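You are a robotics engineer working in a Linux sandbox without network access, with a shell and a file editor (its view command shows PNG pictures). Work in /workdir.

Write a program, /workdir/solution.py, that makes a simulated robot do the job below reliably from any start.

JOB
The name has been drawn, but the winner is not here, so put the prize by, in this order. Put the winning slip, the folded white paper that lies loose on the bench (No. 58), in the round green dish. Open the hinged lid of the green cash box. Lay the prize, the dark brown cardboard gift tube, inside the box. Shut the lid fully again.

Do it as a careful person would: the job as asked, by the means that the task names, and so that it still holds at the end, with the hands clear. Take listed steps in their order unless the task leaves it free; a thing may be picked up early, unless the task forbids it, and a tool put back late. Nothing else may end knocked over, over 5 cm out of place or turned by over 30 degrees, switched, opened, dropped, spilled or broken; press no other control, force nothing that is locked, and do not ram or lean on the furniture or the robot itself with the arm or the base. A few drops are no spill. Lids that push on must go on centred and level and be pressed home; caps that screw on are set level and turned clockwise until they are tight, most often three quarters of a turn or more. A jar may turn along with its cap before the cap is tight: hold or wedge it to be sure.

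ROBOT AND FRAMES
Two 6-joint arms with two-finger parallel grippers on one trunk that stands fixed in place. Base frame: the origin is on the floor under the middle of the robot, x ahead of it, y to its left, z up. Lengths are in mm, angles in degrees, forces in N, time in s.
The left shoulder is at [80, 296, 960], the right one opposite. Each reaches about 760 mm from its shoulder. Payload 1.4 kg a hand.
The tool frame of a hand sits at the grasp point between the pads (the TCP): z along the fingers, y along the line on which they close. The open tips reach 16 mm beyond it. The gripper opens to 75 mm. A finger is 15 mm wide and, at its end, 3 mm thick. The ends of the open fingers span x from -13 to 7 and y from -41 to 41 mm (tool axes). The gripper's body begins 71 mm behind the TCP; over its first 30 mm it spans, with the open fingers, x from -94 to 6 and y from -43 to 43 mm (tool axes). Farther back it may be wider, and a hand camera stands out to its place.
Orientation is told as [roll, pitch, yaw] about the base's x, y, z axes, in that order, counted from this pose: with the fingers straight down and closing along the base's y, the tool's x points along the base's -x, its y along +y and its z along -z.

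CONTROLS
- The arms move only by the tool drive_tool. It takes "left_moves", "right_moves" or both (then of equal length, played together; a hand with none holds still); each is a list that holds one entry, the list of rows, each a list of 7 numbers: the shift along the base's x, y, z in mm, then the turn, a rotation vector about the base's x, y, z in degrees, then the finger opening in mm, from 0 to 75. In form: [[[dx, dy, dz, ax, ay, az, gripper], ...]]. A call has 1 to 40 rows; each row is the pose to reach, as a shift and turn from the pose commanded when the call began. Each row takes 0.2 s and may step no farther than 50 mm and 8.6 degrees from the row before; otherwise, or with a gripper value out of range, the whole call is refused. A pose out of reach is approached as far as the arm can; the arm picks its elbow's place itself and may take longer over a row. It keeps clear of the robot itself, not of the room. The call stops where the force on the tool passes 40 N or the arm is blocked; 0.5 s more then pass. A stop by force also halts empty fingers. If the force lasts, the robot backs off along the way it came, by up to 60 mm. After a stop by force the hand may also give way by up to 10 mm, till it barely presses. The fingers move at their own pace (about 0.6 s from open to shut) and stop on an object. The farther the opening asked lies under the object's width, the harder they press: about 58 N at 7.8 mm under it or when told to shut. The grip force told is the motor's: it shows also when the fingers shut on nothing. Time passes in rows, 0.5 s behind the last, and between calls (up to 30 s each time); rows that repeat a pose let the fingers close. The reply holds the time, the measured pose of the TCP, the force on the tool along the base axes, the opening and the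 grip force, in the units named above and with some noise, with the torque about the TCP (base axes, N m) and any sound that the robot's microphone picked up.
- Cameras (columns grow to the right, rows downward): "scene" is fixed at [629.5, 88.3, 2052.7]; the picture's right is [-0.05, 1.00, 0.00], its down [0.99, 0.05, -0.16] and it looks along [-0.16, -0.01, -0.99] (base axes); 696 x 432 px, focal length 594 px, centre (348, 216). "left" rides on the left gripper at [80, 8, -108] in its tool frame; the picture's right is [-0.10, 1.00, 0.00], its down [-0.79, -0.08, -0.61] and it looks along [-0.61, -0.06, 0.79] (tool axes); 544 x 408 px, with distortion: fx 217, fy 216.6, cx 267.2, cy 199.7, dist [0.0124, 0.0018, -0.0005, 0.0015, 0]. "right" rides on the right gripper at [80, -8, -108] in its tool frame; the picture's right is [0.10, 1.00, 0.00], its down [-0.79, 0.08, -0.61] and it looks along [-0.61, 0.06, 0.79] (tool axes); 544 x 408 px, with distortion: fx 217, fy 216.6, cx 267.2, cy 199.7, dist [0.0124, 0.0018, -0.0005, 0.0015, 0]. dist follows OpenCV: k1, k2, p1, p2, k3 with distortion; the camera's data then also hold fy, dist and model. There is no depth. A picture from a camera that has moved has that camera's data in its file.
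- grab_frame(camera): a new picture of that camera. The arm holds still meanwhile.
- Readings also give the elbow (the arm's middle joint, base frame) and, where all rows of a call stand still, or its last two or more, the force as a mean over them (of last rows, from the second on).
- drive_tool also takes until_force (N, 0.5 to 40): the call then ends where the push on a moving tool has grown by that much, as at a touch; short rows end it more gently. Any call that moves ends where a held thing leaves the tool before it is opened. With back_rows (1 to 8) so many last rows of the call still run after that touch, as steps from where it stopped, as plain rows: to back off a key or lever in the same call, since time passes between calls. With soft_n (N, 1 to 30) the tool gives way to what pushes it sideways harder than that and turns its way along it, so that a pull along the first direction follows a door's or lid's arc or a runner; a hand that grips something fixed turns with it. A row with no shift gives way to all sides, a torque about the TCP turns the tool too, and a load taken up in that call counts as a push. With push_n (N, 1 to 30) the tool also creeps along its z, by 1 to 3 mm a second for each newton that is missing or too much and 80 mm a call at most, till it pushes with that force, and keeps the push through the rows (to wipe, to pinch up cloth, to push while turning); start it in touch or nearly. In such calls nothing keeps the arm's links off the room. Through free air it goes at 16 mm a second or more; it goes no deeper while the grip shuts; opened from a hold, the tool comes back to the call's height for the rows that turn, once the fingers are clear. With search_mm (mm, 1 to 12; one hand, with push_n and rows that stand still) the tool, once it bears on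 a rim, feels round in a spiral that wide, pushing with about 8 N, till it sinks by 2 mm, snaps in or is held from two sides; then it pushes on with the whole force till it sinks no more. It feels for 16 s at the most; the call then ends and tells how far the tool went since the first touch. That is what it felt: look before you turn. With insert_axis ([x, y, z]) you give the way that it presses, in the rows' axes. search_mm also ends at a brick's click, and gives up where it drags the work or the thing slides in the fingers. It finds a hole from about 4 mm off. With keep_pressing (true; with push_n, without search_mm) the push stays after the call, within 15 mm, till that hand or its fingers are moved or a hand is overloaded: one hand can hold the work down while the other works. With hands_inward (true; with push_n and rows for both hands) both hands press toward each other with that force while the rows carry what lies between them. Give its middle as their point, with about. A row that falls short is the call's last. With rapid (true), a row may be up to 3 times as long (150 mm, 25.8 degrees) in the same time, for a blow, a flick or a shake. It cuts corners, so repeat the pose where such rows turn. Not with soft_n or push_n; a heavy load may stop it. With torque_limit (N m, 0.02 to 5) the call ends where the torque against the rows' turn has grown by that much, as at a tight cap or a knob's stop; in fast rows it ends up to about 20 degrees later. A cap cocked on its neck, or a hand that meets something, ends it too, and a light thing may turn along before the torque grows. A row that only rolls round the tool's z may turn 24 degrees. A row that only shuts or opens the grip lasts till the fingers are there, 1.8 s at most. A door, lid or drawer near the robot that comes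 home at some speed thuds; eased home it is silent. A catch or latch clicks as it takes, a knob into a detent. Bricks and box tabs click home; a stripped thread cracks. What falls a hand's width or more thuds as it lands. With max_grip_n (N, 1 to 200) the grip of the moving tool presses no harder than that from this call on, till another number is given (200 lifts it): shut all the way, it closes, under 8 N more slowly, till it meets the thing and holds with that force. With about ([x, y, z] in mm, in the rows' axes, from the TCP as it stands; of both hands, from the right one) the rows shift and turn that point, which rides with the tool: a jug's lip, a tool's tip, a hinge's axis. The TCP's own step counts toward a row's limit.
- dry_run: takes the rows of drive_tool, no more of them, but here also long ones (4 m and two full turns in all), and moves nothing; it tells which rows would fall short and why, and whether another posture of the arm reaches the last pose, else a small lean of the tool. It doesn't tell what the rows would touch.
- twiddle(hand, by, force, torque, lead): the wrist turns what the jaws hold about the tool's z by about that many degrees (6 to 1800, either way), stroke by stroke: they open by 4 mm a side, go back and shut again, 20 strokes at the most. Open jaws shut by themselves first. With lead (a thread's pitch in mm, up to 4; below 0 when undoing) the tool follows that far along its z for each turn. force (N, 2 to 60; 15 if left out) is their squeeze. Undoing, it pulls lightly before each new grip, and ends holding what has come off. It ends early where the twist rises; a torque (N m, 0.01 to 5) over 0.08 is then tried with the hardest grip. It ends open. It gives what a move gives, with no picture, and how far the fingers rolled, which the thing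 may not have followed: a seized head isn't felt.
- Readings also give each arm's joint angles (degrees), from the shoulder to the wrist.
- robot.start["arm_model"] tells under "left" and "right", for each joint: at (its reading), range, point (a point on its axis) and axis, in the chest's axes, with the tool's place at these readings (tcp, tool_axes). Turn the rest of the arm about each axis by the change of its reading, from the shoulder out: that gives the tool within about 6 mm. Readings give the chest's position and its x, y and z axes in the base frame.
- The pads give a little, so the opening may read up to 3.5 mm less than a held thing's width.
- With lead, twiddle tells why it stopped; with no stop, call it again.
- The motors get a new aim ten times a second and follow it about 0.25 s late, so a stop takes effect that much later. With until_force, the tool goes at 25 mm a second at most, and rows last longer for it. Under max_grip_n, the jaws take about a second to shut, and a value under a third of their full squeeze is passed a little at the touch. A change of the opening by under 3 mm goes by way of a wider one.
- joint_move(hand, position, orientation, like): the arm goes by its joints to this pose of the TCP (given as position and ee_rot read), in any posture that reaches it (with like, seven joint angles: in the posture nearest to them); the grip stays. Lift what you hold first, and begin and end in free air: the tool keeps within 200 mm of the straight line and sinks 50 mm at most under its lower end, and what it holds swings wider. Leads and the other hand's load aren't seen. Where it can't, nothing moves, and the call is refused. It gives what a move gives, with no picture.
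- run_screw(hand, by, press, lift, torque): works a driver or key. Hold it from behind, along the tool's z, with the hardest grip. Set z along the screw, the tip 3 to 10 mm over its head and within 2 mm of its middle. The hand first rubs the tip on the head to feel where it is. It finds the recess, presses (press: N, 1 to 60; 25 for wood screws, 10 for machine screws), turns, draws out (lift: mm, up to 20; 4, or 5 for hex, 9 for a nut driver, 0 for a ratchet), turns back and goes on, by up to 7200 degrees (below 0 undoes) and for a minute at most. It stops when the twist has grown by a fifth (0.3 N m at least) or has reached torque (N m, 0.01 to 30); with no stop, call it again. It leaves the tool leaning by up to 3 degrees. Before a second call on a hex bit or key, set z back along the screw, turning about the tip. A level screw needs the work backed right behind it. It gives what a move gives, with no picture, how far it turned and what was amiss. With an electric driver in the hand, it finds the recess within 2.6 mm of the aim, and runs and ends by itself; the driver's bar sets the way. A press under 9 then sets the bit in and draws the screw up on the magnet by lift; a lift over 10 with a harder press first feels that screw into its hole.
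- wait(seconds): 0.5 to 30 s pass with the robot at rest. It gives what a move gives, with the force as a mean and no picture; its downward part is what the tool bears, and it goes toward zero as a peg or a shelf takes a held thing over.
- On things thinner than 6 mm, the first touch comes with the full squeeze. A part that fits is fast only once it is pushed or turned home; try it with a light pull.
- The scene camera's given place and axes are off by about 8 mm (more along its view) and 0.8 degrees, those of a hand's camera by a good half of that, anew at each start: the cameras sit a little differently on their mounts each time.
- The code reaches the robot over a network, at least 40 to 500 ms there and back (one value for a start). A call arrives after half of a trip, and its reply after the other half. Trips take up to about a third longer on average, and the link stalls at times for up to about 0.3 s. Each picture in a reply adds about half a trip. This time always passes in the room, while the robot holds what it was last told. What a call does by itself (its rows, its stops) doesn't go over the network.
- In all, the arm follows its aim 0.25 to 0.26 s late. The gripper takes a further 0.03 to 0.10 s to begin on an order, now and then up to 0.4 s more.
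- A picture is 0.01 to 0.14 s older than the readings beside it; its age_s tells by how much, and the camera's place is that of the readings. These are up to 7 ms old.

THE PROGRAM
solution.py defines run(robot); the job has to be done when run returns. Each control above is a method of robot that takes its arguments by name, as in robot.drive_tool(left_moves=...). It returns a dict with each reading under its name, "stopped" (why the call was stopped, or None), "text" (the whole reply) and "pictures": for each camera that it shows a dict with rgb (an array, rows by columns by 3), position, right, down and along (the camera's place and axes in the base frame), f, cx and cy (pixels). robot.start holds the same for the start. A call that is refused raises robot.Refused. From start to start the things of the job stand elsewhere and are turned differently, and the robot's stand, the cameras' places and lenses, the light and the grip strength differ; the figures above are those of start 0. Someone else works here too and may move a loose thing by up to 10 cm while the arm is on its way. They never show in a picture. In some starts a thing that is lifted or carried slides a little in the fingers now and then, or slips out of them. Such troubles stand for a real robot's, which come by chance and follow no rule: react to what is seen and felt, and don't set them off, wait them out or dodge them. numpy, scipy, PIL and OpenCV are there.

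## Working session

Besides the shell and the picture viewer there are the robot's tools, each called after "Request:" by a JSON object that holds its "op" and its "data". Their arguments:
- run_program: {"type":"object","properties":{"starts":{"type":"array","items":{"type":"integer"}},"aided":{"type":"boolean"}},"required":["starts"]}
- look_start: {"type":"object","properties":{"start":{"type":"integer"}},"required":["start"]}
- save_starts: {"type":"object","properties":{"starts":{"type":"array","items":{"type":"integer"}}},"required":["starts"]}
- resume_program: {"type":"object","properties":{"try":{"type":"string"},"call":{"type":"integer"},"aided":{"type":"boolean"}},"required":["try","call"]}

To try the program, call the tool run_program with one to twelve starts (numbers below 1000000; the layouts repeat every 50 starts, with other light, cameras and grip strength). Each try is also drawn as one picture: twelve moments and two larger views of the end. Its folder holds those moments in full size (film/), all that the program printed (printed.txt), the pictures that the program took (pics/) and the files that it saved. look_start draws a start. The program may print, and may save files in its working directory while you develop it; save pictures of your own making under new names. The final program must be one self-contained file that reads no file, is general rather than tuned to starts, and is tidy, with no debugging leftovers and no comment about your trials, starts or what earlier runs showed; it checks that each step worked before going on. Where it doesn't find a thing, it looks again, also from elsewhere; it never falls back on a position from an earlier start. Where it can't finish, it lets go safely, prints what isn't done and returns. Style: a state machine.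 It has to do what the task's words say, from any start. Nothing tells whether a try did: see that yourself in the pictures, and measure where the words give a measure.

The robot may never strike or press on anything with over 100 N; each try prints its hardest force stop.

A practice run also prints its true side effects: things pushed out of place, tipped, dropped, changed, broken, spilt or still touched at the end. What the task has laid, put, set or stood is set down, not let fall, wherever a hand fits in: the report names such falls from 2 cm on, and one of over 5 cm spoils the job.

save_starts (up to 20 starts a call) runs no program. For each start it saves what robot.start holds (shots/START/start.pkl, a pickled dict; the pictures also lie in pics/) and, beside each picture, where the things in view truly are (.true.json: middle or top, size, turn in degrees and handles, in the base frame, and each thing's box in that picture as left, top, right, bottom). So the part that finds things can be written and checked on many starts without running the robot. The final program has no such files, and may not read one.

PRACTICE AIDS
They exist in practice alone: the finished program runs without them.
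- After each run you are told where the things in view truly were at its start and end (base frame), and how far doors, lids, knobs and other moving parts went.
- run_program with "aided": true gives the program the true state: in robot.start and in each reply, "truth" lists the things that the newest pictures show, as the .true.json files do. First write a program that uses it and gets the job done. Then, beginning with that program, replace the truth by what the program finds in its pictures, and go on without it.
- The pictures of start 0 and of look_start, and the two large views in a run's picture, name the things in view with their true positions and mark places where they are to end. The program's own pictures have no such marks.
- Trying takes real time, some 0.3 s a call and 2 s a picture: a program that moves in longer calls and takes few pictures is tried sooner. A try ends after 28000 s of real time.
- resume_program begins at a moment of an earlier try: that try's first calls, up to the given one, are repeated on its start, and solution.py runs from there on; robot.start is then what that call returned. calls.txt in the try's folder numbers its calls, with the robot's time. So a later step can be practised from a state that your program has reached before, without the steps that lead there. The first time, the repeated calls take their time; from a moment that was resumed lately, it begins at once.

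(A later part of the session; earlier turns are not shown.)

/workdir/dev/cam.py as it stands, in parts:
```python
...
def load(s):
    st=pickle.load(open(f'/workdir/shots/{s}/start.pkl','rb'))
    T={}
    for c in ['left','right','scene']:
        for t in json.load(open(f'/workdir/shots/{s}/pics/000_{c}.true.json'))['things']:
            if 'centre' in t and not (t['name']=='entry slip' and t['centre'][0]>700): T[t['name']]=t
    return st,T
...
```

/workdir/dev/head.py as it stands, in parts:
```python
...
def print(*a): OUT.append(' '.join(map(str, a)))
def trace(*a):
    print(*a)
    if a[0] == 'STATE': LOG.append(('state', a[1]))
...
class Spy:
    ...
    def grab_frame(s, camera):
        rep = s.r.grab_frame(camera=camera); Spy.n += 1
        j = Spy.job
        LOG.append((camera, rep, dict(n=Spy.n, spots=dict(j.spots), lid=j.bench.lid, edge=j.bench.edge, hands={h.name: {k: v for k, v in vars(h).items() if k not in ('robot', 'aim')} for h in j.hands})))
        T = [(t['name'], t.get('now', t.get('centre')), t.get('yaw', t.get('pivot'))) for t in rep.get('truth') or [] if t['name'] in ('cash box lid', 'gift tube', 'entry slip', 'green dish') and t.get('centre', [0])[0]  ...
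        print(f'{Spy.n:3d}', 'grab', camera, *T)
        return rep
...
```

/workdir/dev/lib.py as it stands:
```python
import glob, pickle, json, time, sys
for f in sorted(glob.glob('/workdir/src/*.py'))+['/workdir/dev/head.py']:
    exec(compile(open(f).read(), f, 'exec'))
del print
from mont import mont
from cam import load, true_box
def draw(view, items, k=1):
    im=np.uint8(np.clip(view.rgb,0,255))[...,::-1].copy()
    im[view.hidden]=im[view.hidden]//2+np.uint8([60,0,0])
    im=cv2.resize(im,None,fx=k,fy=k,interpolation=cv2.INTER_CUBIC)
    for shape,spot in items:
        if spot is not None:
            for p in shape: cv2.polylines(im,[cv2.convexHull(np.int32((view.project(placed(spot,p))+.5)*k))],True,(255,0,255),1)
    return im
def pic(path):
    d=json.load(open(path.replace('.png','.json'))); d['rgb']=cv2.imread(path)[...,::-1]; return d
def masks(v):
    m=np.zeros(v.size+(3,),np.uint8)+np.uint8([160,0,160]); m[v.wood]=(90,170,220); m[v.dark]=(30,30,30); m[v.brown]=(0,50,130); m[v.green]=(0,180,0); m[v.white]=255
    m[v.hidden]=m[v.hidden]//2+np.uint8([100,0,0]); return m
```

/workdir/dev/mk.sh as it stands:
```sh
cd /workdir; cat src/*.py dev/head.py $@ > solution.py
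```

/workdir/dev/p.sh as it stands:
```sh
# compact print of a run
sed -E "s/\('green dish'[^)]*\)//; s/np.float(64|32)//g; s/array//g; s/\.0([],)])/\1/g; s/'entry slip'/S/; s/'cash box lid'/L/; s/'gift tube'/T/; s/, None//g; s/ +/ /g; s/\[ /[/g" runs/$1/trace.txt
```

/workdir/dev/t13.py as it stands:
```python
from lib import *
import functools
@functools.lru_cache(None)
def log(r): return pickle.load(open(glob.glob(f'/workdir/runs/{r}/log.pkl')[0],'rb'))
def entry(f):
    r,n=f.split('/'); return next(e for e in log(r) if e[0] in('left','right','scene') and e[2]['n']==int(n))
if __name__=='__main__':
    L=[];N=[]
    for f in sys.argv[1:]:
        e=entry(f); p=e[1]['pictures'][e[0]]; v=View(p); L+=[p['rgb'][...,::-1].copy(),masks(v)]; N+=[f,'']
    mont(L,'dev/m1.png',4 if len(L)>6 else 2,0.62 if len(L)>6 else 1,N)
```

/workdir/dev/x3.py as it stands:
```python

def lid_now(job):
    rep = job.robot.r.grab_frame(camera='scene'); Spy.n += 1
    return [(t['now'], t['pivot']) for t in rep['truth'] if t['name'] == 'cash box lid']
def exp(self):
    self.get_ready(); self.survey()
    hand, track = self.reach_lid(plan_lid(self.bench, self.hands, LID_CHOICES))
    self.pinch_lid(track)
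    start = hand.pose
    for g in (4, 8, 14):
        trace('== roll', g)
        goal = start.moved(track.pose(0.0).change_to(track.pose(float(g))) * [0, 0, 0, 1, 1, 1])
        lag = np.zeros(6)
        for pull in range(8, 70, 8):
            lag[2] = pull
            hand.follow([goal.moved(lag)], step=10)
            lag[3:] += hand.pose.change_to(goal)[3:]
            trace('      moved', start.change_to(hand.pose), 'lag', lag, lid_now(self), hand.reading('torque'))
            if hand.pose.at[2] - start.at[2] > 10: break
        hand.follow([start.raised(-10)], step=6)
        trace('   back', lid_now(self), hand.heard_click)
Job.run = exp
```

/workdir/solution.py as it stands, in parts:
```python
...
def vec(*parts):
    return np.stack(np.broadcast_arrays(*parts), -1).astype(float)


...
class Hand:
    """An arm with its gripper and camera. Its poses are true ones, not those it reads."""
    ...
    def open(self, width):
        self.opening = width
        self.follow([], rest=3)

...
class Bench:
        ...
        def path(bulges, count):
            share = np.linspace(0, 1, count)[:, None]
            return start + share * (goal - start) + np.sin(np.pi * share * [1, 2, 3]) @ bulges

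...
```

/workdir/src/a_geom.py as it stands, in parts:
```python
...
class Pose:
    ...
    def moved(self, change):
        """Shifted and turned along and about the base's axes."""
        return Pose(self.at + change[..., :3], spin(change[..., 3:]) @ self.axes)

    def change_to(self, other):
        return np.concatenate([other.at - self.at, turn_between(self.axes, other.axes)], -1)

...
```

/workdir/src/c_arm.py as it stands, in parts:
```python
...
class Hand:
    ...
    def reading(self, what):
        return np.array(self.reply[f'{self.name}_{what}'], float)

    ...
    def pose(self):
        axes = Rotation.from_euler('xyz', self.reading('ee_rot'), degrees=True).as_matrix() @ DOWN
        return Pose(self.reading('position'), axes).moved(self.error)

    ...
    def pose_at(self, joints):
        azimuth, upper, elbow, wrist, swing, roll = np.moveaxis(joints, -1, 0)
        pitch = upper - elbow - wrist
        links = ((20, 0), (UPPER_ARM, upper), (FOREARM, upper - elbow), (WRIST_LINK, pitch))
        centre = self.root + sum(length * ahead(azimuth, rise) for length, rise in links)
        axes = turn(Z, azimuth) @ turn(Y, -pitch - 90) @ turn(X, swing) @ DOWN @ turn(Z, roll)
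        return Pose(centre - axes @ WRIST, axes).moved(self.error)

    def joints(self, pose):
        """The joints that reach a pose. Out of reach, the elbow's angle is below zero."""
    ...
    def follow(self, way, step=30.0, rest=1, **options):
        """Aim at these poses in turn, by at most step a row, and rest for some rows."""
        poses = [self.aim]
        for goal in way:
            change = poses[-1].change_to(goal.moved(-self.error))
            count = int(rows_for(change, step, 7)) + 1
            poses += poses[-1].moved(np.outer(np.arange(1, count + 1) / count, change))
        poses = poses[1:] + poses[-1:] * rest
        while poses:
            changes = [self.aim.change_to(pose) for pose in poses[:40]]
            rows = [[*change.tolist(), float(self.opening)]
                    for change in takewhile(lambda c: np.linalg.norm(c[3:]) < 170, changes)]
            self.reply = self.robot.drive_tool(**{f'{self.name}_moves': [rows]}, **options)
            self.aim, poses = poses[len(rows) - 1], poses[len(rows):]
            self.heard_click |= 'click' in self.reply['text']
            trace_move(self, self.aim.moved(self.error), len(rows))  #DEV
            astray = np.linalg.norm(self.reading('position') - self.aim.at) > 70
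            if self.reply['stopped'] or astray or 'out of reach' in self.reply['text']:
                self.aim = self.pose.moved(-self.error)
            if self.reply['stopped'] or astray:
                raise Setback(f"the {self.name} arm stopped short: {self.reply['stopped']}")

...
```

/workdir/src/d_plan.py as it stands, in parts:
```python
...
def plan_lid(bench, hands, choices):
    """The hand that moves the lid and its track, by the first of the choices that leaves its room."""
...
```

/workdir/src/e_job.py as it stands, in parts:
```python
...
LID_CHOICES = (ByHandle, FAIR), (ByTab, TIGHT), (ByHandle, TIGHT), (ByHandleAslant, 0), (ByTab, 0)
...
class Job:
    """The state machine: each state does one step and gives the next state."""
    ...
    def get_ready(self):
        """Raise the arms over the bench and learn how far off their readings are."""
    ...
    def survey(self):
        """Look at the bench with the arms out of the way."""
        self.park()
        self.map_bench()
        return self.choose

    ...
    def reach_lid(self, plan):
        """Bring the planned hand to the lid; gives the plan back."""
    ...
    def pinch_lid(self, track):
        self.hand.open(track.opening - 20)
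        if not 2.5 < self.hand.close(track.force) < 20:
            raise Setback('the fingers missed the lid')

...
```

```bash
cd /workdir && sh dev/p.sh 015_start44 | sed -n '/ plan /,$p' | grep -v "^ *[0-9]* r t" | cut -c1-200
```

```text
 plan ['right', 'ByHandle', 90] [-13.6 61. -2.6 -11. ] 11.8 13.2
 route right [18.8 28. ] ((0.41884953731443747), (18.815142783117324)) [0. 0. 0. 0. 0. 0.]
 13 grab right (S, [451, -113, 923]) (L, -0, [455, 233, 964]) (T, [433, 414, 930], 9)
 14 grab scene (S, [451, -113, 923]) (L, -0, [455, 233, 964]) (T, [433, 414, 930], 9)
 lid fits {0.0: (([524.4, 175.8, -38.3]), (7840))} 0.96
 box again [524.5 177.3 -38.9] [524.8 176.9 -38.8]
 off [-1.5 0.4 -12.8 -1. 1.4 -0.2]
 off [0.6 0.9 2.3 0.2 -0.1 -0.1]
 off [1.7 1.5 7.4 1.1 -1. -0. ]
== roll 4
 moved [-2. 1.7 0.3 -2.1 -1.4 -0.4] lag [0. 0. 8. -0.2 -1.5 0.4] [(-0, [455, 232, 964])] [0.3 -0.1 -0.1]
 moved [-2.2 1.5 0.8 -2.9 -1.9 -0.3] lag [0. 0. 16. 0.3 -2.5 0.7] [(-0, [455, 232, 964])] [0.2 -0. -0.2]
 moved [-2.4 1.7 1.5 -3. -2.2 -0.2] lag [0. 0. 24. 1. -3.1 0.9] [(-0, [455, 232, 964])] [0.2 0.1 -0.2]
 moved [-1.6 1.1 1.9 -3. -2.2 -0.2] lag [0. 0. 32. 1.8 -3.8 1.1] [(-0, [455, 232, 964])] [0.3 -0.1 -0.3]
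 moved [-1.5 0.9 2.4 -3. -2.2 -0.2] lag [0. 0. 40. 2.5 -4.5 1.3] [(0, [455, 232, 964])] [0.1 0. -0.3]
 moved [-1.6 0.5 2.8 -3. -2.3 -0.2] lag [0. 0. 48. 3.1 -5.1 1.5] [(0, [455, 232, 965])] [0.3 -0.1 -0.3]
 moved [-1.3 -0.6 3.4 -3.2 -2.5 0. ] lag [0. 0. 56. 4. -5.5 1.6] [(0.3, [454, 231, 965])] [0.2 -0.1 -0.3]
 moved [-1.5 -1.7 3.8 -3.5 -2.4 0.2] lag [0. 0. 64. 5.2 -5.9 1.4] [(0.4, [454, 230, 965])] [0.4 -0.3 -0.3]
 back [(-0, [453, 229, 964])] False
== roll 8
 moved [-4.1 -0.3 0.6 -4.5 -3.4 -0.1] lag [0. 0. 8. -0.1 -2.4 0.2] [(0.2, [453, 229, 964])] [0.3 0. 0.1]
 moved [-3.9 -0.4 0.9 -5.3 -4.5 -0.1] lag [0. 0. 16. 0.5 -3.6 0.4] [(-0, [453, 229, 964])] [0.3 0.1 -0.1]
 moved [-4.1 -0.4 1.5 -5.4 -5.4 -0.1] lag [0. 0. 24. 1.3 -4. 0.5] [(-0, [453, 229, 964])] [0.2 0.2 -0.1]
 moved [-4.2 -0.4 2. -5.2 -5.6 -0.1] lag [0. 0. 32. 1.9 -4.1 0.6] [(-0, [453, 229, 964])] [0.1 0.2 -0.2]
 moved [-4. -1. 2.5 -5.3 -5.5 -0.1] lag [0. 0. 40. 2.6 -4.3 0.7] [(0.2, [453, 229, 964])] [0.3 -0.1 -0.2]
 moved [-6.4 -2.9 4.5 -6.1 -5. 0.3] lag [0. 0. 48. 4.1 -5.1 0.6] [(1.3, [450, 226, 964])] [0.2 -0.1 -0.1]
 moved [-5.9 -3.2 5. -5.9 -5.1 0.1] lag [0. 0. 56. 5.4 -5.7 0.6] [(1.3, [450, 226, 964])] [0.1 -0.1 -0. ]
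 moved [-5.3 -3.9 5.4 -5.6 -5.2 0.1] lag [0. 0. 64. 6.4 -6.3 0.5] [(1.2, [450, 226, 965])] [-0.1 0.1 -0.1]
 back [(-0, [450, 226, 964])] False
== roll 14
 moved [-6.6 -2.4 1.4 -8.6 -7.1 -0. ] lag [0. 0. 8. 0.5 -2.9 0.3] [(-0, [450, 226, 964])] [0.2 0.2 0.1]
 moved [-6.7 -2.4 1.7 -9. -9.1 0.1] lag [0. 0. 16. 1.4 -3.9 0.3] [(-0, [450, 226, 964])] [0.1 0.3 0. ]
 moved [-6.7 -2.5 2. -8.8 -9.6 0.2] lag [0. 0. 24. 2.1 -4.3 0.2] [(-0, [450, 226, 964])] [0.2 0.2 -0.1]
 moved [-6.7 -2.5 2.4 -8.8 -9.6 0.1] lag [0. 0. 32. 2.9 -4.7 0.3] [(-0, [450, 226, 964])] [0.2 0.2 0.1]
 moved [-6.6 -2.6 3. -8.7 -9.8 0.1] lag [0. 0. 40. 3.5 -5. 0.3] [(-0, [450, 226, 964])] [0. 0.2 0. ]
 moved [-6.6 -2.6 3.1 -8.7 -9.8 0.2] lag [0. 0. 48. 4.1 -5.3 0.2] [(0, [450, 226, 964])] [0.2 -0. -0.1]
 moved [-6.9 -3.4 4.2 -8.9 -9.6 0.2] lag [0. 0. 56. 5. -5.8 0.1] [(0.4, [450, 225, 965])] [0.1 -0.1 -0.1]
 moved [-7.5 -4.2 4.8 -9.1 -9.4 0.2] lag [0. 0. 64. 6. -6.5 0.1] [(0.7, [449, 225, 965])] [0.2 -0.1 -0. ]
 back [(-0, [449, 224, 964])] False
cpu 6.759451798
```

```bash
cd /workdir && sed -i 's/for g in (4, 8, 14)/for g in (7, 14, 0)/; s/range(8, 70, 8)/range(30, 125, 8)/; s/> 10: break/> 18: break/; s/hand.reading(.torque.))/hand.reading("force"), hand.reading("opening"), slack(hand.joints(goal.moved(lag))).round())/' dev/x3.py && sed -i 's/self.aim.at) > 70/self.aim.at) > 130/' src/c_arm.py && sh dev/mk.sh dev/x3.py
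```

```text
(no output)
```

Request:
{"op": "resume_program", "data": {"try": "014_start44", "call": 42, "aided": true}}

```text
start 44: the program crashed; ended at 162 s after 40 calls; force stops 0; side effects: cash box lid is still touched; picture: runs/016_start44/film.png
truly, at the start (base frame, mm): entry slip middle [432.0, -30.0, 918.0], its own corners [[408.0, -35.0, 910.0], [420.0, -40.0, 939.0], [429.0, -15.0, 939.0], [417.0, -11.0, 910.0]], 61% lying open; green dish middle [452.0, -123.0, 922.0], turned 85.0 degrees; cash box lid middle [489.0, 177.0, 986.0], turned to -0.0 degrees (shut 0.0, open 105.0); gift tube middle [433.0, 414.0, 930.0], turned 9.0 degrees; cash box middle [487.0, 178.0, 936.0], turned 52.0 degrees; narrow sheath middle [505.0, -304.0, 919.0], turned -99.0 degrees; yellow note middle [596.0, -274.0, 919.0], its own corners [[561.0, -228.0, 910.0], [570.0, -327.0, 910.0], [631.0, -322.0, 910.0], [622.0, -222.0, 910.0]], 94% lying open; yellow note middle [450.0, 600.0, 910.0], its own corners [[404.0, 645.0, 910.0], [422.0, 542.0, 910.0], [497.0, 555.0, 910.0], [478.0, 658.0, 910.0]], 100% lying open; short sheath middle [653.0, -299.0, 918.0], turned 99.0 degrees; yellow note middle [646.0, -126.0, 910.0], its own corners [[618.0, -68.0, 910.0], [600.0, -171.0, 910.0], [674.0, -184.0, 910.0], [693.0, -81.0, 911.0]], 100% lying open; curved sheath middle [474.0, -580.0, 926.0], turned -79.0 degrees
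truly, at the end (base frame, mm): entry slip middle [451.0, -113.0, 923.0], its own corners [[436.0, -93.0, 914.0], [437.0, -110.0, 945.0], [463.0, -107.0, 945.0], [462.0, -91.0, 914.0]], 62% lying open; green dish middle [452.0, -123.0, 922.0], turned 85.0 degrees; cash box lid middle [518.0, 172.0, 995.0], turned to 5.7 degrees (shut 0.0, open 105.0); gift tube middle [433.0, 414.0, 930.0], turned 9.0 degrees; cash box middle [518.0, 171.0, 936.0], turned 53.0 degrees; yellow note middle [710.0, -37.0, 910.0], its own corners [[683.0, 15.0, 910.0], [687.0, -90.0, 910.0], [738.0, -89.0, 911.0], [734.0, 16.0, 910.0]], 100% lying open; yellow note middle [646.0, -126.0, 910.0], its own corners [[618.0, -68.0, 910.0], [600.0, -171.0, 910.0], [674.0, -184.0, 910.0], [693.0, -81.0, 911.0]], 100% lying open; yellow note middle [450.0, 600.0, 910.0], its own corners [[404.0, 645.0, 910.0], [422.0, 542.0, 910.0], [497.0, 555.0, 910.0], [478.0, 658.0, 910.0]], 100% lying open; moulded sheath middle [861.0, 177.0, 920.0], turned 111.0 degrees; stoneware crock middle [895.0, -5.0, 1005.0], turned -98.0 degrees; nylon sheath middle [853.0, 412.0, 921.0], turned 2.0 degrees
truly, parts that move: cash box lid turns from 0 (shut) to 105 (open) degrees: -0 at the start, -0 to 6.8 on the way, 5.7 at the end

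Traceback (most recent call last):
  File "solution.py", line 1413, in run
    Spy.job = Job(Spy(robot)); Spy.job.slip_in_dish = Spy.resumed; Spy.job.run()
                                                                   ~~~~~~~~~~~^^
  File "solution.py", line 1435, in exp
    hand.follow([goal.moved(lag)], step=10)
    ~~~~~~~~~~~^^^^^^^^^^^^^^^^^^^^^^^^^^^^
  File "solution.py", line 651, in follow
    raise Setback(f"the {self.name} arm stopped short: {self.reply['stopped']}")
<run_path>.Setback: the right arm stopped short: stopped in row 2 (right hand): the arm was blocked; the commanded pose is now the measured one
```

```bash
cd /workdir && sh dev/p.sh 016_start44 | sed -n '/== roll/,$p' | grep -v "^ *[0-9]* r t" | cut -c1-200; grep -E "reach|stopped" runs/016_start44/trace.txt | cut -c1-330
```

```text
== roll 7
 moved [-4.4 0. 2.1 -5.6 -1.2 -0.1] lag [0. 0. 30. 1.6 -3.8 0.3] [(0.4, [453, 229, 964])] [-3.8 -5.5 -6.8] 7.5 31.0
 moved [-4.4 -0.3 2.2 -4.9 -3.6 -0.2] lag [0. 0. 38. 2.4 -5.1 0.6] [(-0, [453, 229, 964])] [7.9 6.7 0.3] 7.5 32.0
 moved [-4.4 -0.4 2.6 -4.7 -4.2 -0.1] lag [0. 0. 46. 3.1 -5.9 0.8] [(0, [453, 229, 964])] [7.7 8.3 -1.5] 7.5 32.0
 moved [-4.5 -0.8 3.6 -4.6 -4.7 -0.1] lag [0. 0. 54. 3.8 -6.2 0.9] [(0.3, [453, 229, 964])] [8.2 8.7 -1.8] 7.5 31.0
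 moved [-4.3 -1.2 4.1 -4.7 -4.7 -0. ] lag [0. 0. 62. 4.4 -6.5 1. ] [(0.4, [453, 229, 965])] [9.5 9.5 -3.8] 7.5 31.0
 moved [-4.7 -3.1 6.3 -5.5 -4.8 0.4] lag [0. 0. 70. 5.9 -6.7 0.6] [(1.6, [451, 226, 965])] [7.3 8.6 -5.2] 7.5 31.0
 moved [-4.9 -3.2 6.7 -5.3 -4.7 0.3] lag [0. 0. 78. 7.3 -7. 0.4] [(1.8, [451, 226, 965])] [7.8 7.8 -5.7] 7.5 31.0
 moved [-5.7 -3.5 10. -4.9 -4.6 0.3] lag [0. 0. 86. 8.2 -7.3 0.2] [(4, [451, 225, 965])] [6. 6.6 -5.9] 7.5 31.0
 moved [-5.4 -4.1 11.2 -4.7 -4.6 0.2] lag [0. 0. 94. 8.9 -7.7 0. ] [(4.8, [451, 225, 965])] [1.3 1.3 -9.4] 7.5 30.0
 moved [-7.1 -4.1 15.1 -4.5 -4.3 0.2] lag [0. 0. 102. 9.5 -8.4 -0.1] [(6.8, [450, 224, 965])] [9.9 10.5 -5.2] 7.5 29.0
cpu 7.056803647
 40 r t 162.1 rows 2 aim [ 510.  163. 1121.] err [  -8.    -4.3 -100.5] [-10.7   9.6   0.3] F [ 0. -0. -1.] open 7.5 59.1 slack 29 stopped in row 2 (right hand): the arm was blocked; the commanded pose is now the measured one ['stops so far: 1', 'stopped in row 2 (right hand): the arm was blocked; the commanded pose is now the m
```

```bash
cd /workdir && cat > dev/x3.py <<'E'

def lid_now(job):
    rep = job.robot.r.grab_frame(camera='scene'); Spy.n += 1
    return [(t['now'], t['pivot']) for t in rep['truth'] if t['name'] == 'cash box lid']
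STIFF = np.array([80, 80, 80, 10, 10, 10.])
def jac(h, q): return h.pose_at(q).change_to(h.pose_at(q + 0.01 * np.eye(6))) / 0.01
def straining(h, pose, force):
    q = h.joints(pose); J = jac(h, q)
    return h.pose_at(q + np.degrees(np.degrees(J[:, :3]) @ force / 1000 / STIFF))
def wrench(h):
    q = h.joints(h.pose); J = jac(h, q)
    tau = STIFF * np.radians(h.joints(h.aim.moved(h.error)) - q)
    return tau.round(2).tolist()
def exp(self):
    self.get_ready(); self.survey()
    hand, track = self.reach_lid(plan_lid(self.bench, self.hands, LID_CHOICES))
    track.rolls = track.rolls[0], track.rolls[0]
    self.pinch_lid(track)
    start = hand.pose
    off = track.pose(0.0).change_to(start)
    trace('Jz', (np.degrees(jac(hand, hand.joints(start))[:, 2]) / 1000).round(2).tolist())
    trace('== roll')
    for lid in (4, 8, 12, 16, 20, 25, 30, 40, 55, 70, 90, 70, 55, 40, 25, 15, 10, 5, 0):
        want = track.pose(float(lid)).moved(off)
        aim = straining(hand, want, 5.5 * np.cos(np.radians(lid)) * Z)
        hand.follow([aim], step=12)
        trace('      ', lid, 'off', want.change_to(hand.pose), 'ff', want.change_to(aim)[2].round(), lid_now(self), wrench(hand), hand.reading('opening'))
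Job.run = exp
E
sh dev/mk.sh dev/x3.py
```

```text
(no output)
```

Request:
{"op": "resume_program", "data": {"try": "014_start44", "call": 42, "aided": true}}

```text
start 44: the program ran to its end; ended at 175 s after 57 calls; force stops 0; side effects: cash box lid is still touched; picture: runs/017_start44/film.png
truly, at the start (base frame, mm): entry slip middle [432.0, -30.0, 918.0], its own corners [[408.0, -35.0, 910.0], [420.0, -40.0, 939.0], [429.0, -15.0, 939.0], [417.0, -11.0, 910.0]], 61% lying open; green dish middle [452.0, -123.0, 922.0], turned 85.0 degrees; cash box lid middle [489.0, 177.0, 986.0], turned to -0.0 degrees (shut 0.0, open 105.0); gift tube middle [433.0, 414.0, 930.0], turned 9.0 degrees; cash box middle [487.0, 178.0, 936.0], turned 52.0 degrees; narrow sheath middle [505.0, -304.0, 919.0], turned -99.0 degrees; yellow note middle [596.0, -274.0, 919.0], its own corners [[561.0, -228.0, 910.0], [570.0, -327.0, 910.0], [631.0, -322.0, 910.0], [622.0, -222.0, 910.0]], 94% lying open; yellow note middle [450.0, 600.0, 910.0], its own corners [[404.0, 645.0, 910.0], [422.0, 542.0, 910.0], [497.0, 555.0, 910.0], [478.0, 658.0, 910.0]], 100% lying open; short sheath middle [653.0, -299.0, 918.0], turned 99.0 degrees; yellow note middle [646.0, -126.0, 910.0], its own corners [[618.0, -68.0, 910.0], [600.0, -171.0, 910.0], [674.0, -184.0, 910.0], [693.0, -81.0, 911.0]], 100% lying open; curved sheath middle [474.0, -580.0, 926.0], turned -79.0 degrees
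truly, at the end (base frame, mm): entry slip middle [451.0, -113.0, 923.0], its own corners [[436.0, -93.0, 914.0], [437.0, -110.0, 945.0], [463.0, -107.0, 945.0], [462.0, -91.0, 914.0]], 62% lying open; green dish middle [452.0, -123.0, 922.0], turned 85.0 degrees; cash box lid middle [523.0, 179.0, 991.0], turned to 2.8 degrees (shut 0.0, open 105.0); gift tube middle [433.0, 414.0, 930.0], turned 9.0 degrees; cash box middle [523.0, 179.0, 937.0], turned 52.0 degrees; yellow note middle [710.0, -37.0, 910.0], its own corners [[683.0, 15.0, 910.0], [687.0, -90.0, 910.0], [738.0, -89.0, 911.0], [734.0, 16.0, 910.0]], 100% lying open; yellow note middle [646.0, -126.0, 910.0], its own corners [[618.0, -68.0, 910.0], [600.0, -171.0, 910.0], [674.0, -184.0, 910.0], [693.0, -81.0, 911.0]], 100% lying open; yellow note middle [450.0, 600.0, 910.0], its own corners [[404.0, 645.0, 910.0], [422.0, 542.0, 910.0], [497.0, 555.0, 910.0], [478.0, 658.0, 910.0]], 100% lying open; moulded sheath middle [861.0, 177.0, 920.0], turned 111.0 degrees; stoneware crock middle [895.0, -5.0, 1005.0], turned -98.0 degrees; nylon sheath middle [853.0, 412.0, 921.0], turned 2.0 degrees
truly, parts that move: cash box lid turns from 0 (shut) to 105 (open) degrees: -0 at the start, -0 to 86.5 on the way, 2.8 at the end
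```

```bash
cd /workdir && sh dev/p.sh 017_start44 | sed -n '/Jz/,$p' | grep -v "^ *[0-9]* r t" | cut -c1-200; grep -E "reach|stopped|click" runs/017_start44/trace.txt | cut -c1-330
```

```text
Jz [0, 0.62, -0.44, -0.19, 0.01, 0]
== roll
 4 off [-0.4 1.1 -1.1 0.5 0.6 -0.3] ff 63.0 [(1.2, [455, 232, 965])] [-0.02, 3.61, -2.48, -1.02, 0.01, -0.16] 7.5
 8 off [0. 0.4 -1.8 0.5 0.9 -0.6] ff 62.0 [(4.7, [455, 232, 965])] [0.07, 3.82, -1.97, -1.1, -0, -0.23] 7.5
 12 off [0.1 -0.3 -1.8 0.5 1. -0.7] ff 62.0 [(8.3, [455, 232, 965])] [0.15, 3.71, -1.91, -1.12, -0.04, -0.25] 7.5
 16 off [0.5 -0.8 -1.9 0.4 1.1 -0.7] ff 60.0 [(12, [455, 232, 965])] [0.25, 3.85, -1.35, -1.17, -0.07, -0.28] 7.5
 20 off [0.3 -1.2 -2. 0.4 1. -0.8] ff 59.0 [(16, [455, 232, 965])] [0.2, 3.58, -1.65, -1.13, -0.07, -0.29] 7.5
 25 off [0.3 -1.6 -1.7 0.3 0.9 -0.9] ff 56.0 [(20.9, [455, 232, 965])] [0.15, 3.38, -1.59, -1.1, -0.06, -0.29] 7.5
 30 off [-0.1 -1.9 -0.6 0.1 1. -0.8] ff 53.0 [(26.3, [455, 232, 965])] [0.12, 3.35, -0.71, -1.17, -0.08, -0.29] 7.5
 40 off [-0.8 -2.6 -0.1 0.2 1.2 -0.9] ff 46.0 [(36.4, [455, 232, 964])] [0.13, 2.78, -0.27, -1.14, -0.1, -0.38] 7.5
 55 off [-1.1 -3.9 0.2 0.3 1.4 -1.1] ff 33.0 [(50.8, [455, 232, 964])] [0.07, 1.82, 0.26, -1.03, -0.02, -0.47] 7.5
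 70 off [-1.7 -3.9 0.7 0.4 1.4 -1.2] ff 18.0 [(65.8, [455, 233, 964])] [-0.14, 0.74, 0.59, -0.83, 0.11, -0.47] 7.5
 90 off [-3. -1.9 0.2 0.2 0.9 -1.3] ff 0.0 [(86.5, [456, 234, 964])] [-0.57, -0.11, 1.14, -0.35, 0.3, -0.23] 7.5
 70 off [-4.8 0.3 0.3 -0.2 -0.7 -1.5] ff 18.0 [(70.3, [456, 234, 964])] [-1.11, 2.07, 0.25, -0.28, 0.36, -0.02] 7.5
 55 off [-3.1 0.4 1.6 -0.1 -0.6 -1.8] ff 33.0 [(54.4, [456, 235, 964])] [-1.04, 3.05, 0.55, -0.64, 0.34, -0.16] 7.5
 40 off [-1. -0.1 0.9 0.1 -0.5 -1.7] ff 46.0 [(38.1, [456, 235, 964])] [-0.76, 3.22, -0.98, -0.78, 0.25, -0.22] 7.5
 25 off [0.2 0.9 0.5 0. -0.3 -1.4] ff 56.0 [(22.6, [456, 236, 965])] [-0.58, 3.89, -0.89, -1.02, 0.19, -0.2] 7.5
 15 off [0. 0.9 2.1 -0. -0.2 -0.8] ff 61.0 [(14.1, [456, 235, 965])] [-0.42, 3.75, -1.06, -1.13, 0.13, -0.11] 7.5
 10 off [-0.5 1.5 2.8 -0.1 -0.5 -0.7] ff 62.0 [(9.8, [456, 234, 965])] [-0.58, 3.58, -1.45, -1.1, 0.18, -0.06] 7.5
 5 off [-0.9 1.2 4.3 -0.4 -0.8 -0.5] ff 63.0 [(5.8, [455, 233, 965])] [-0.67, 3.28, -1.59, -1.13, 0.24, 0.03] 7.5
 0 off [-1.5 1.6 7.3 -0.6 -1. -0.5] ff 62.0 [(2.8, [455, 233, 965])] [-0.88, 3.23, -0.68, -1.25, 0.32, 0.1] 7.5
cpu 6.727804134
```

```bash
cd /workdir && cat > dev/t31.py <<'E'
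import sys,pickle
sys.path.insert(0,'/workdir')
from solution import *
import builtins
P=builtins.print
L=pickle.load(open('runs/014_start17/log.pkl','rb'))
st=L[0][1]
for j in st['arm_model']['right']['joints'] if 'joints' in st['arm_model']['right'] else st['arm_model']['right']: P(j)
for e in [e for e in L if e[0]=='go'][::14]:
    h=Hand.__new__(Hand); h.name='right'; h.reply=e[1]; h.side=-1; h.root=vec(60,-300,960); h.error=np.zeros(6)
    P(h.reading('joint angles'), h.joints(h.pose))
E
python dev/t31.py; cat dev/t22.py; cat dev/par.sh; sh dev/p.sh 014_start27 | tail -22 | cut -c1-220
```

```text
at
range
point
axis
slides
tcp
tool_axes
[ 10.9   7.7   0.  118.7  53.6  90.4  11. ] [ 11.   82.3 105.   67.3  -0.4  11.1]
[ 27.4  26.1   0.   75.2  56.6  80.3 -17.5] [ 27.4  64.   61.5  70.3   9.7 -17.5]
[-49.9 -32.1   0.  113.3  71.2  90.1  -0.1] [-49.9 122.1  99.5  85.1  -0.   -0.1]
[ 30.   57.3   0.   35.8  30.7  40.  -21.9] [ 30.   32.7  22.1  44.4  50.1 -21.9]
[ 30.4  54.1   0.   25.7  33.4  40.9 -22.2] [ 30.4  36.   12.1  47.1  49.2 -22.2]
[ 30.1  56.    0.   35.1  36.4  42.3 -23.7] [ 30.1  34.1  21.6  50.   47.7 -23.7]
[-50.  -31.2   0.  112.8  70.6  90.   -0.4] [-49.9 121.2  99.   84.5  -0.1  -0.2]
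[  57.9   27.3    0.   125.4  -67.1   91.7 -101.4] [  57.9   62.8  111.7  -53.3   -1.7 -101.5]
from t10 import *
import os
S=eval(os.environ.get('S','range(50)'))
for s in list(S)[int(sys.argv[1])::2]:
    B,H,T=world(s); del B.spots['slip']; j=Job.__new__(Job); j.bench=B; j.spots=B.spots; j.hands=H; t=time.time(); out=[]
    def last(): P=[a for a in R if a[0]=='   plan'][-1]; return f'{P[1]}{P[2]}{P[4]}'
    try:
        for k in range(5):
            st=j.make_room().__name__
            if st=='pick': B.spots['tube']=j.transfer.spots[1]; out+=['RELAY',B.spots['tube']]
            elif st=='slide_box': plan_slide(B,H,j.box_goal); out+=['SLIDE',j.box_goal-B.spots['box'],last()]; B.spots['box']=j.box_goal
            else:
                plan_lid(B,H,LID_CHOICES); out+=[last()]; B.lid=WIDE_OPEN; j.plan_tube(); out+=['tube',[a for a in R if a[0]=='   plan'][-1][4]]; break
    except Setback as e: out+=['FAIL']
    print(s,*out,round(time.time()-t),flush=True)
(OMP_NUM_THREADS=1 python $1 0 > /tmp/a & OMP_NUM_THREADS=1 python $1 1 > /tmp/b; wait); sort -s -n /tmp/a /tmp/b | tr -s ' ' | tr -d "',"
 rated [(1.52, [557, 271, 175]), (0.98, [702, 388, 177])]
 spots {'box': ([529.2, 37.3, -6.9]), 'dish': ([458.6, -385.6, -180. ]), 'slip': ([460.3, -372.6, 98.2]), 'tube': ([556.8, 271.2, 175.4])} 105.0
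STATE choose
STATE plan_tube
 plan ['left', (180, 0)] [47.1 -40.2 0. 0. 0. 1.3 0. 3.5 17.3 -81.1 8.4 2.7] 6.5 13.1
STATE pick
 route left [20.2 40.4] ((0.1534752267609223), (20.202429862407968)) [0. 0. 0. 0. 0. 0.]
128 l t 409.9 rows 15 aim [511. 275. 1003.] err [-4. 4.3 -2.3] [-0.1 0.4 0.5] F [-2. 1. -0.] open 61.6 0.1 slack 55 
129 grab left (S, [466, -383, 923]) (L, 105, [456, 38, 964]) (T, [572, 260, 930], -6)
 match [-17.6 11.2 3.3 0.3 -1.6 3.9] agreement 0.98 10308
 rated [(1.08, [557, 272, 175]), (0.99, [526, 276, 175])]
Setback in pick: the tube is not seen
STATE recover
130 l t 412.0 rows 3 aim [510. 277. 1005.] err [-3.9 4.2 -2.3] [-0.1 0.4 0.5] F [-3. 0. -0.] open 61.6 0.1 slack 55 
131 grab scene (S, [466, -383, 923]) (L, 105, [456, 38, 964]) (T, [572, 260, 930], -6)
 lid fits {0.0: (([529. , 38. , -6.6]), (9290.5)), 105.0: (([528.3, 37.4, -6.7]), (15343))} 0.98
132 l t 413.8 rows 3 aim [510. 277. 1005.] err [-3.9 4.2 -2.2] [-0.1 0.4 0.5] F [-4. 1. -0.] open 61.6 0.0 slack 55 
 route left [60.6 20. ] ((0.1609570472848092), (20.00000000000003)) [0. 0. 0. 0. 0. 0.]
133 l t 417.5 rows 15 aim [161. 452. 1047.] err [3.4 1.2 2.1] [0.5 -0.6 0.1] F [1. -0. 1.] open 61.6 0.1 slack 11 
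Not done: the tube is not in the box.
Not done: the lid has not been shut over the tube.
cpu 263.776485315
```

```bash
cd /workdir && python - <<'E'
import pickle,sys
sys.path.insert(0,'.')
L=pickle.load(open('shots/17/start.pkl','rb'))
print(L['arm_model']['right']['range'],L['arm_model']['left']['range'])
E
python dev/t13.py 014_start27/129 014_start17/44
```

```text
[[-148.0, 173.0], [-88.0, 118.0], [0.0, 0.0], [2.0, 175.0], [-88.0, 88.0], [2.0, 178.0], [-118.0, 118.0]] [[-148.0, 173.0], [-88.0, 118.0], [0.0, 0.0], [2.0, 175.0], [-88.0, 88.0], [2.0, 178.0], [-118.0, 118.0]]
```

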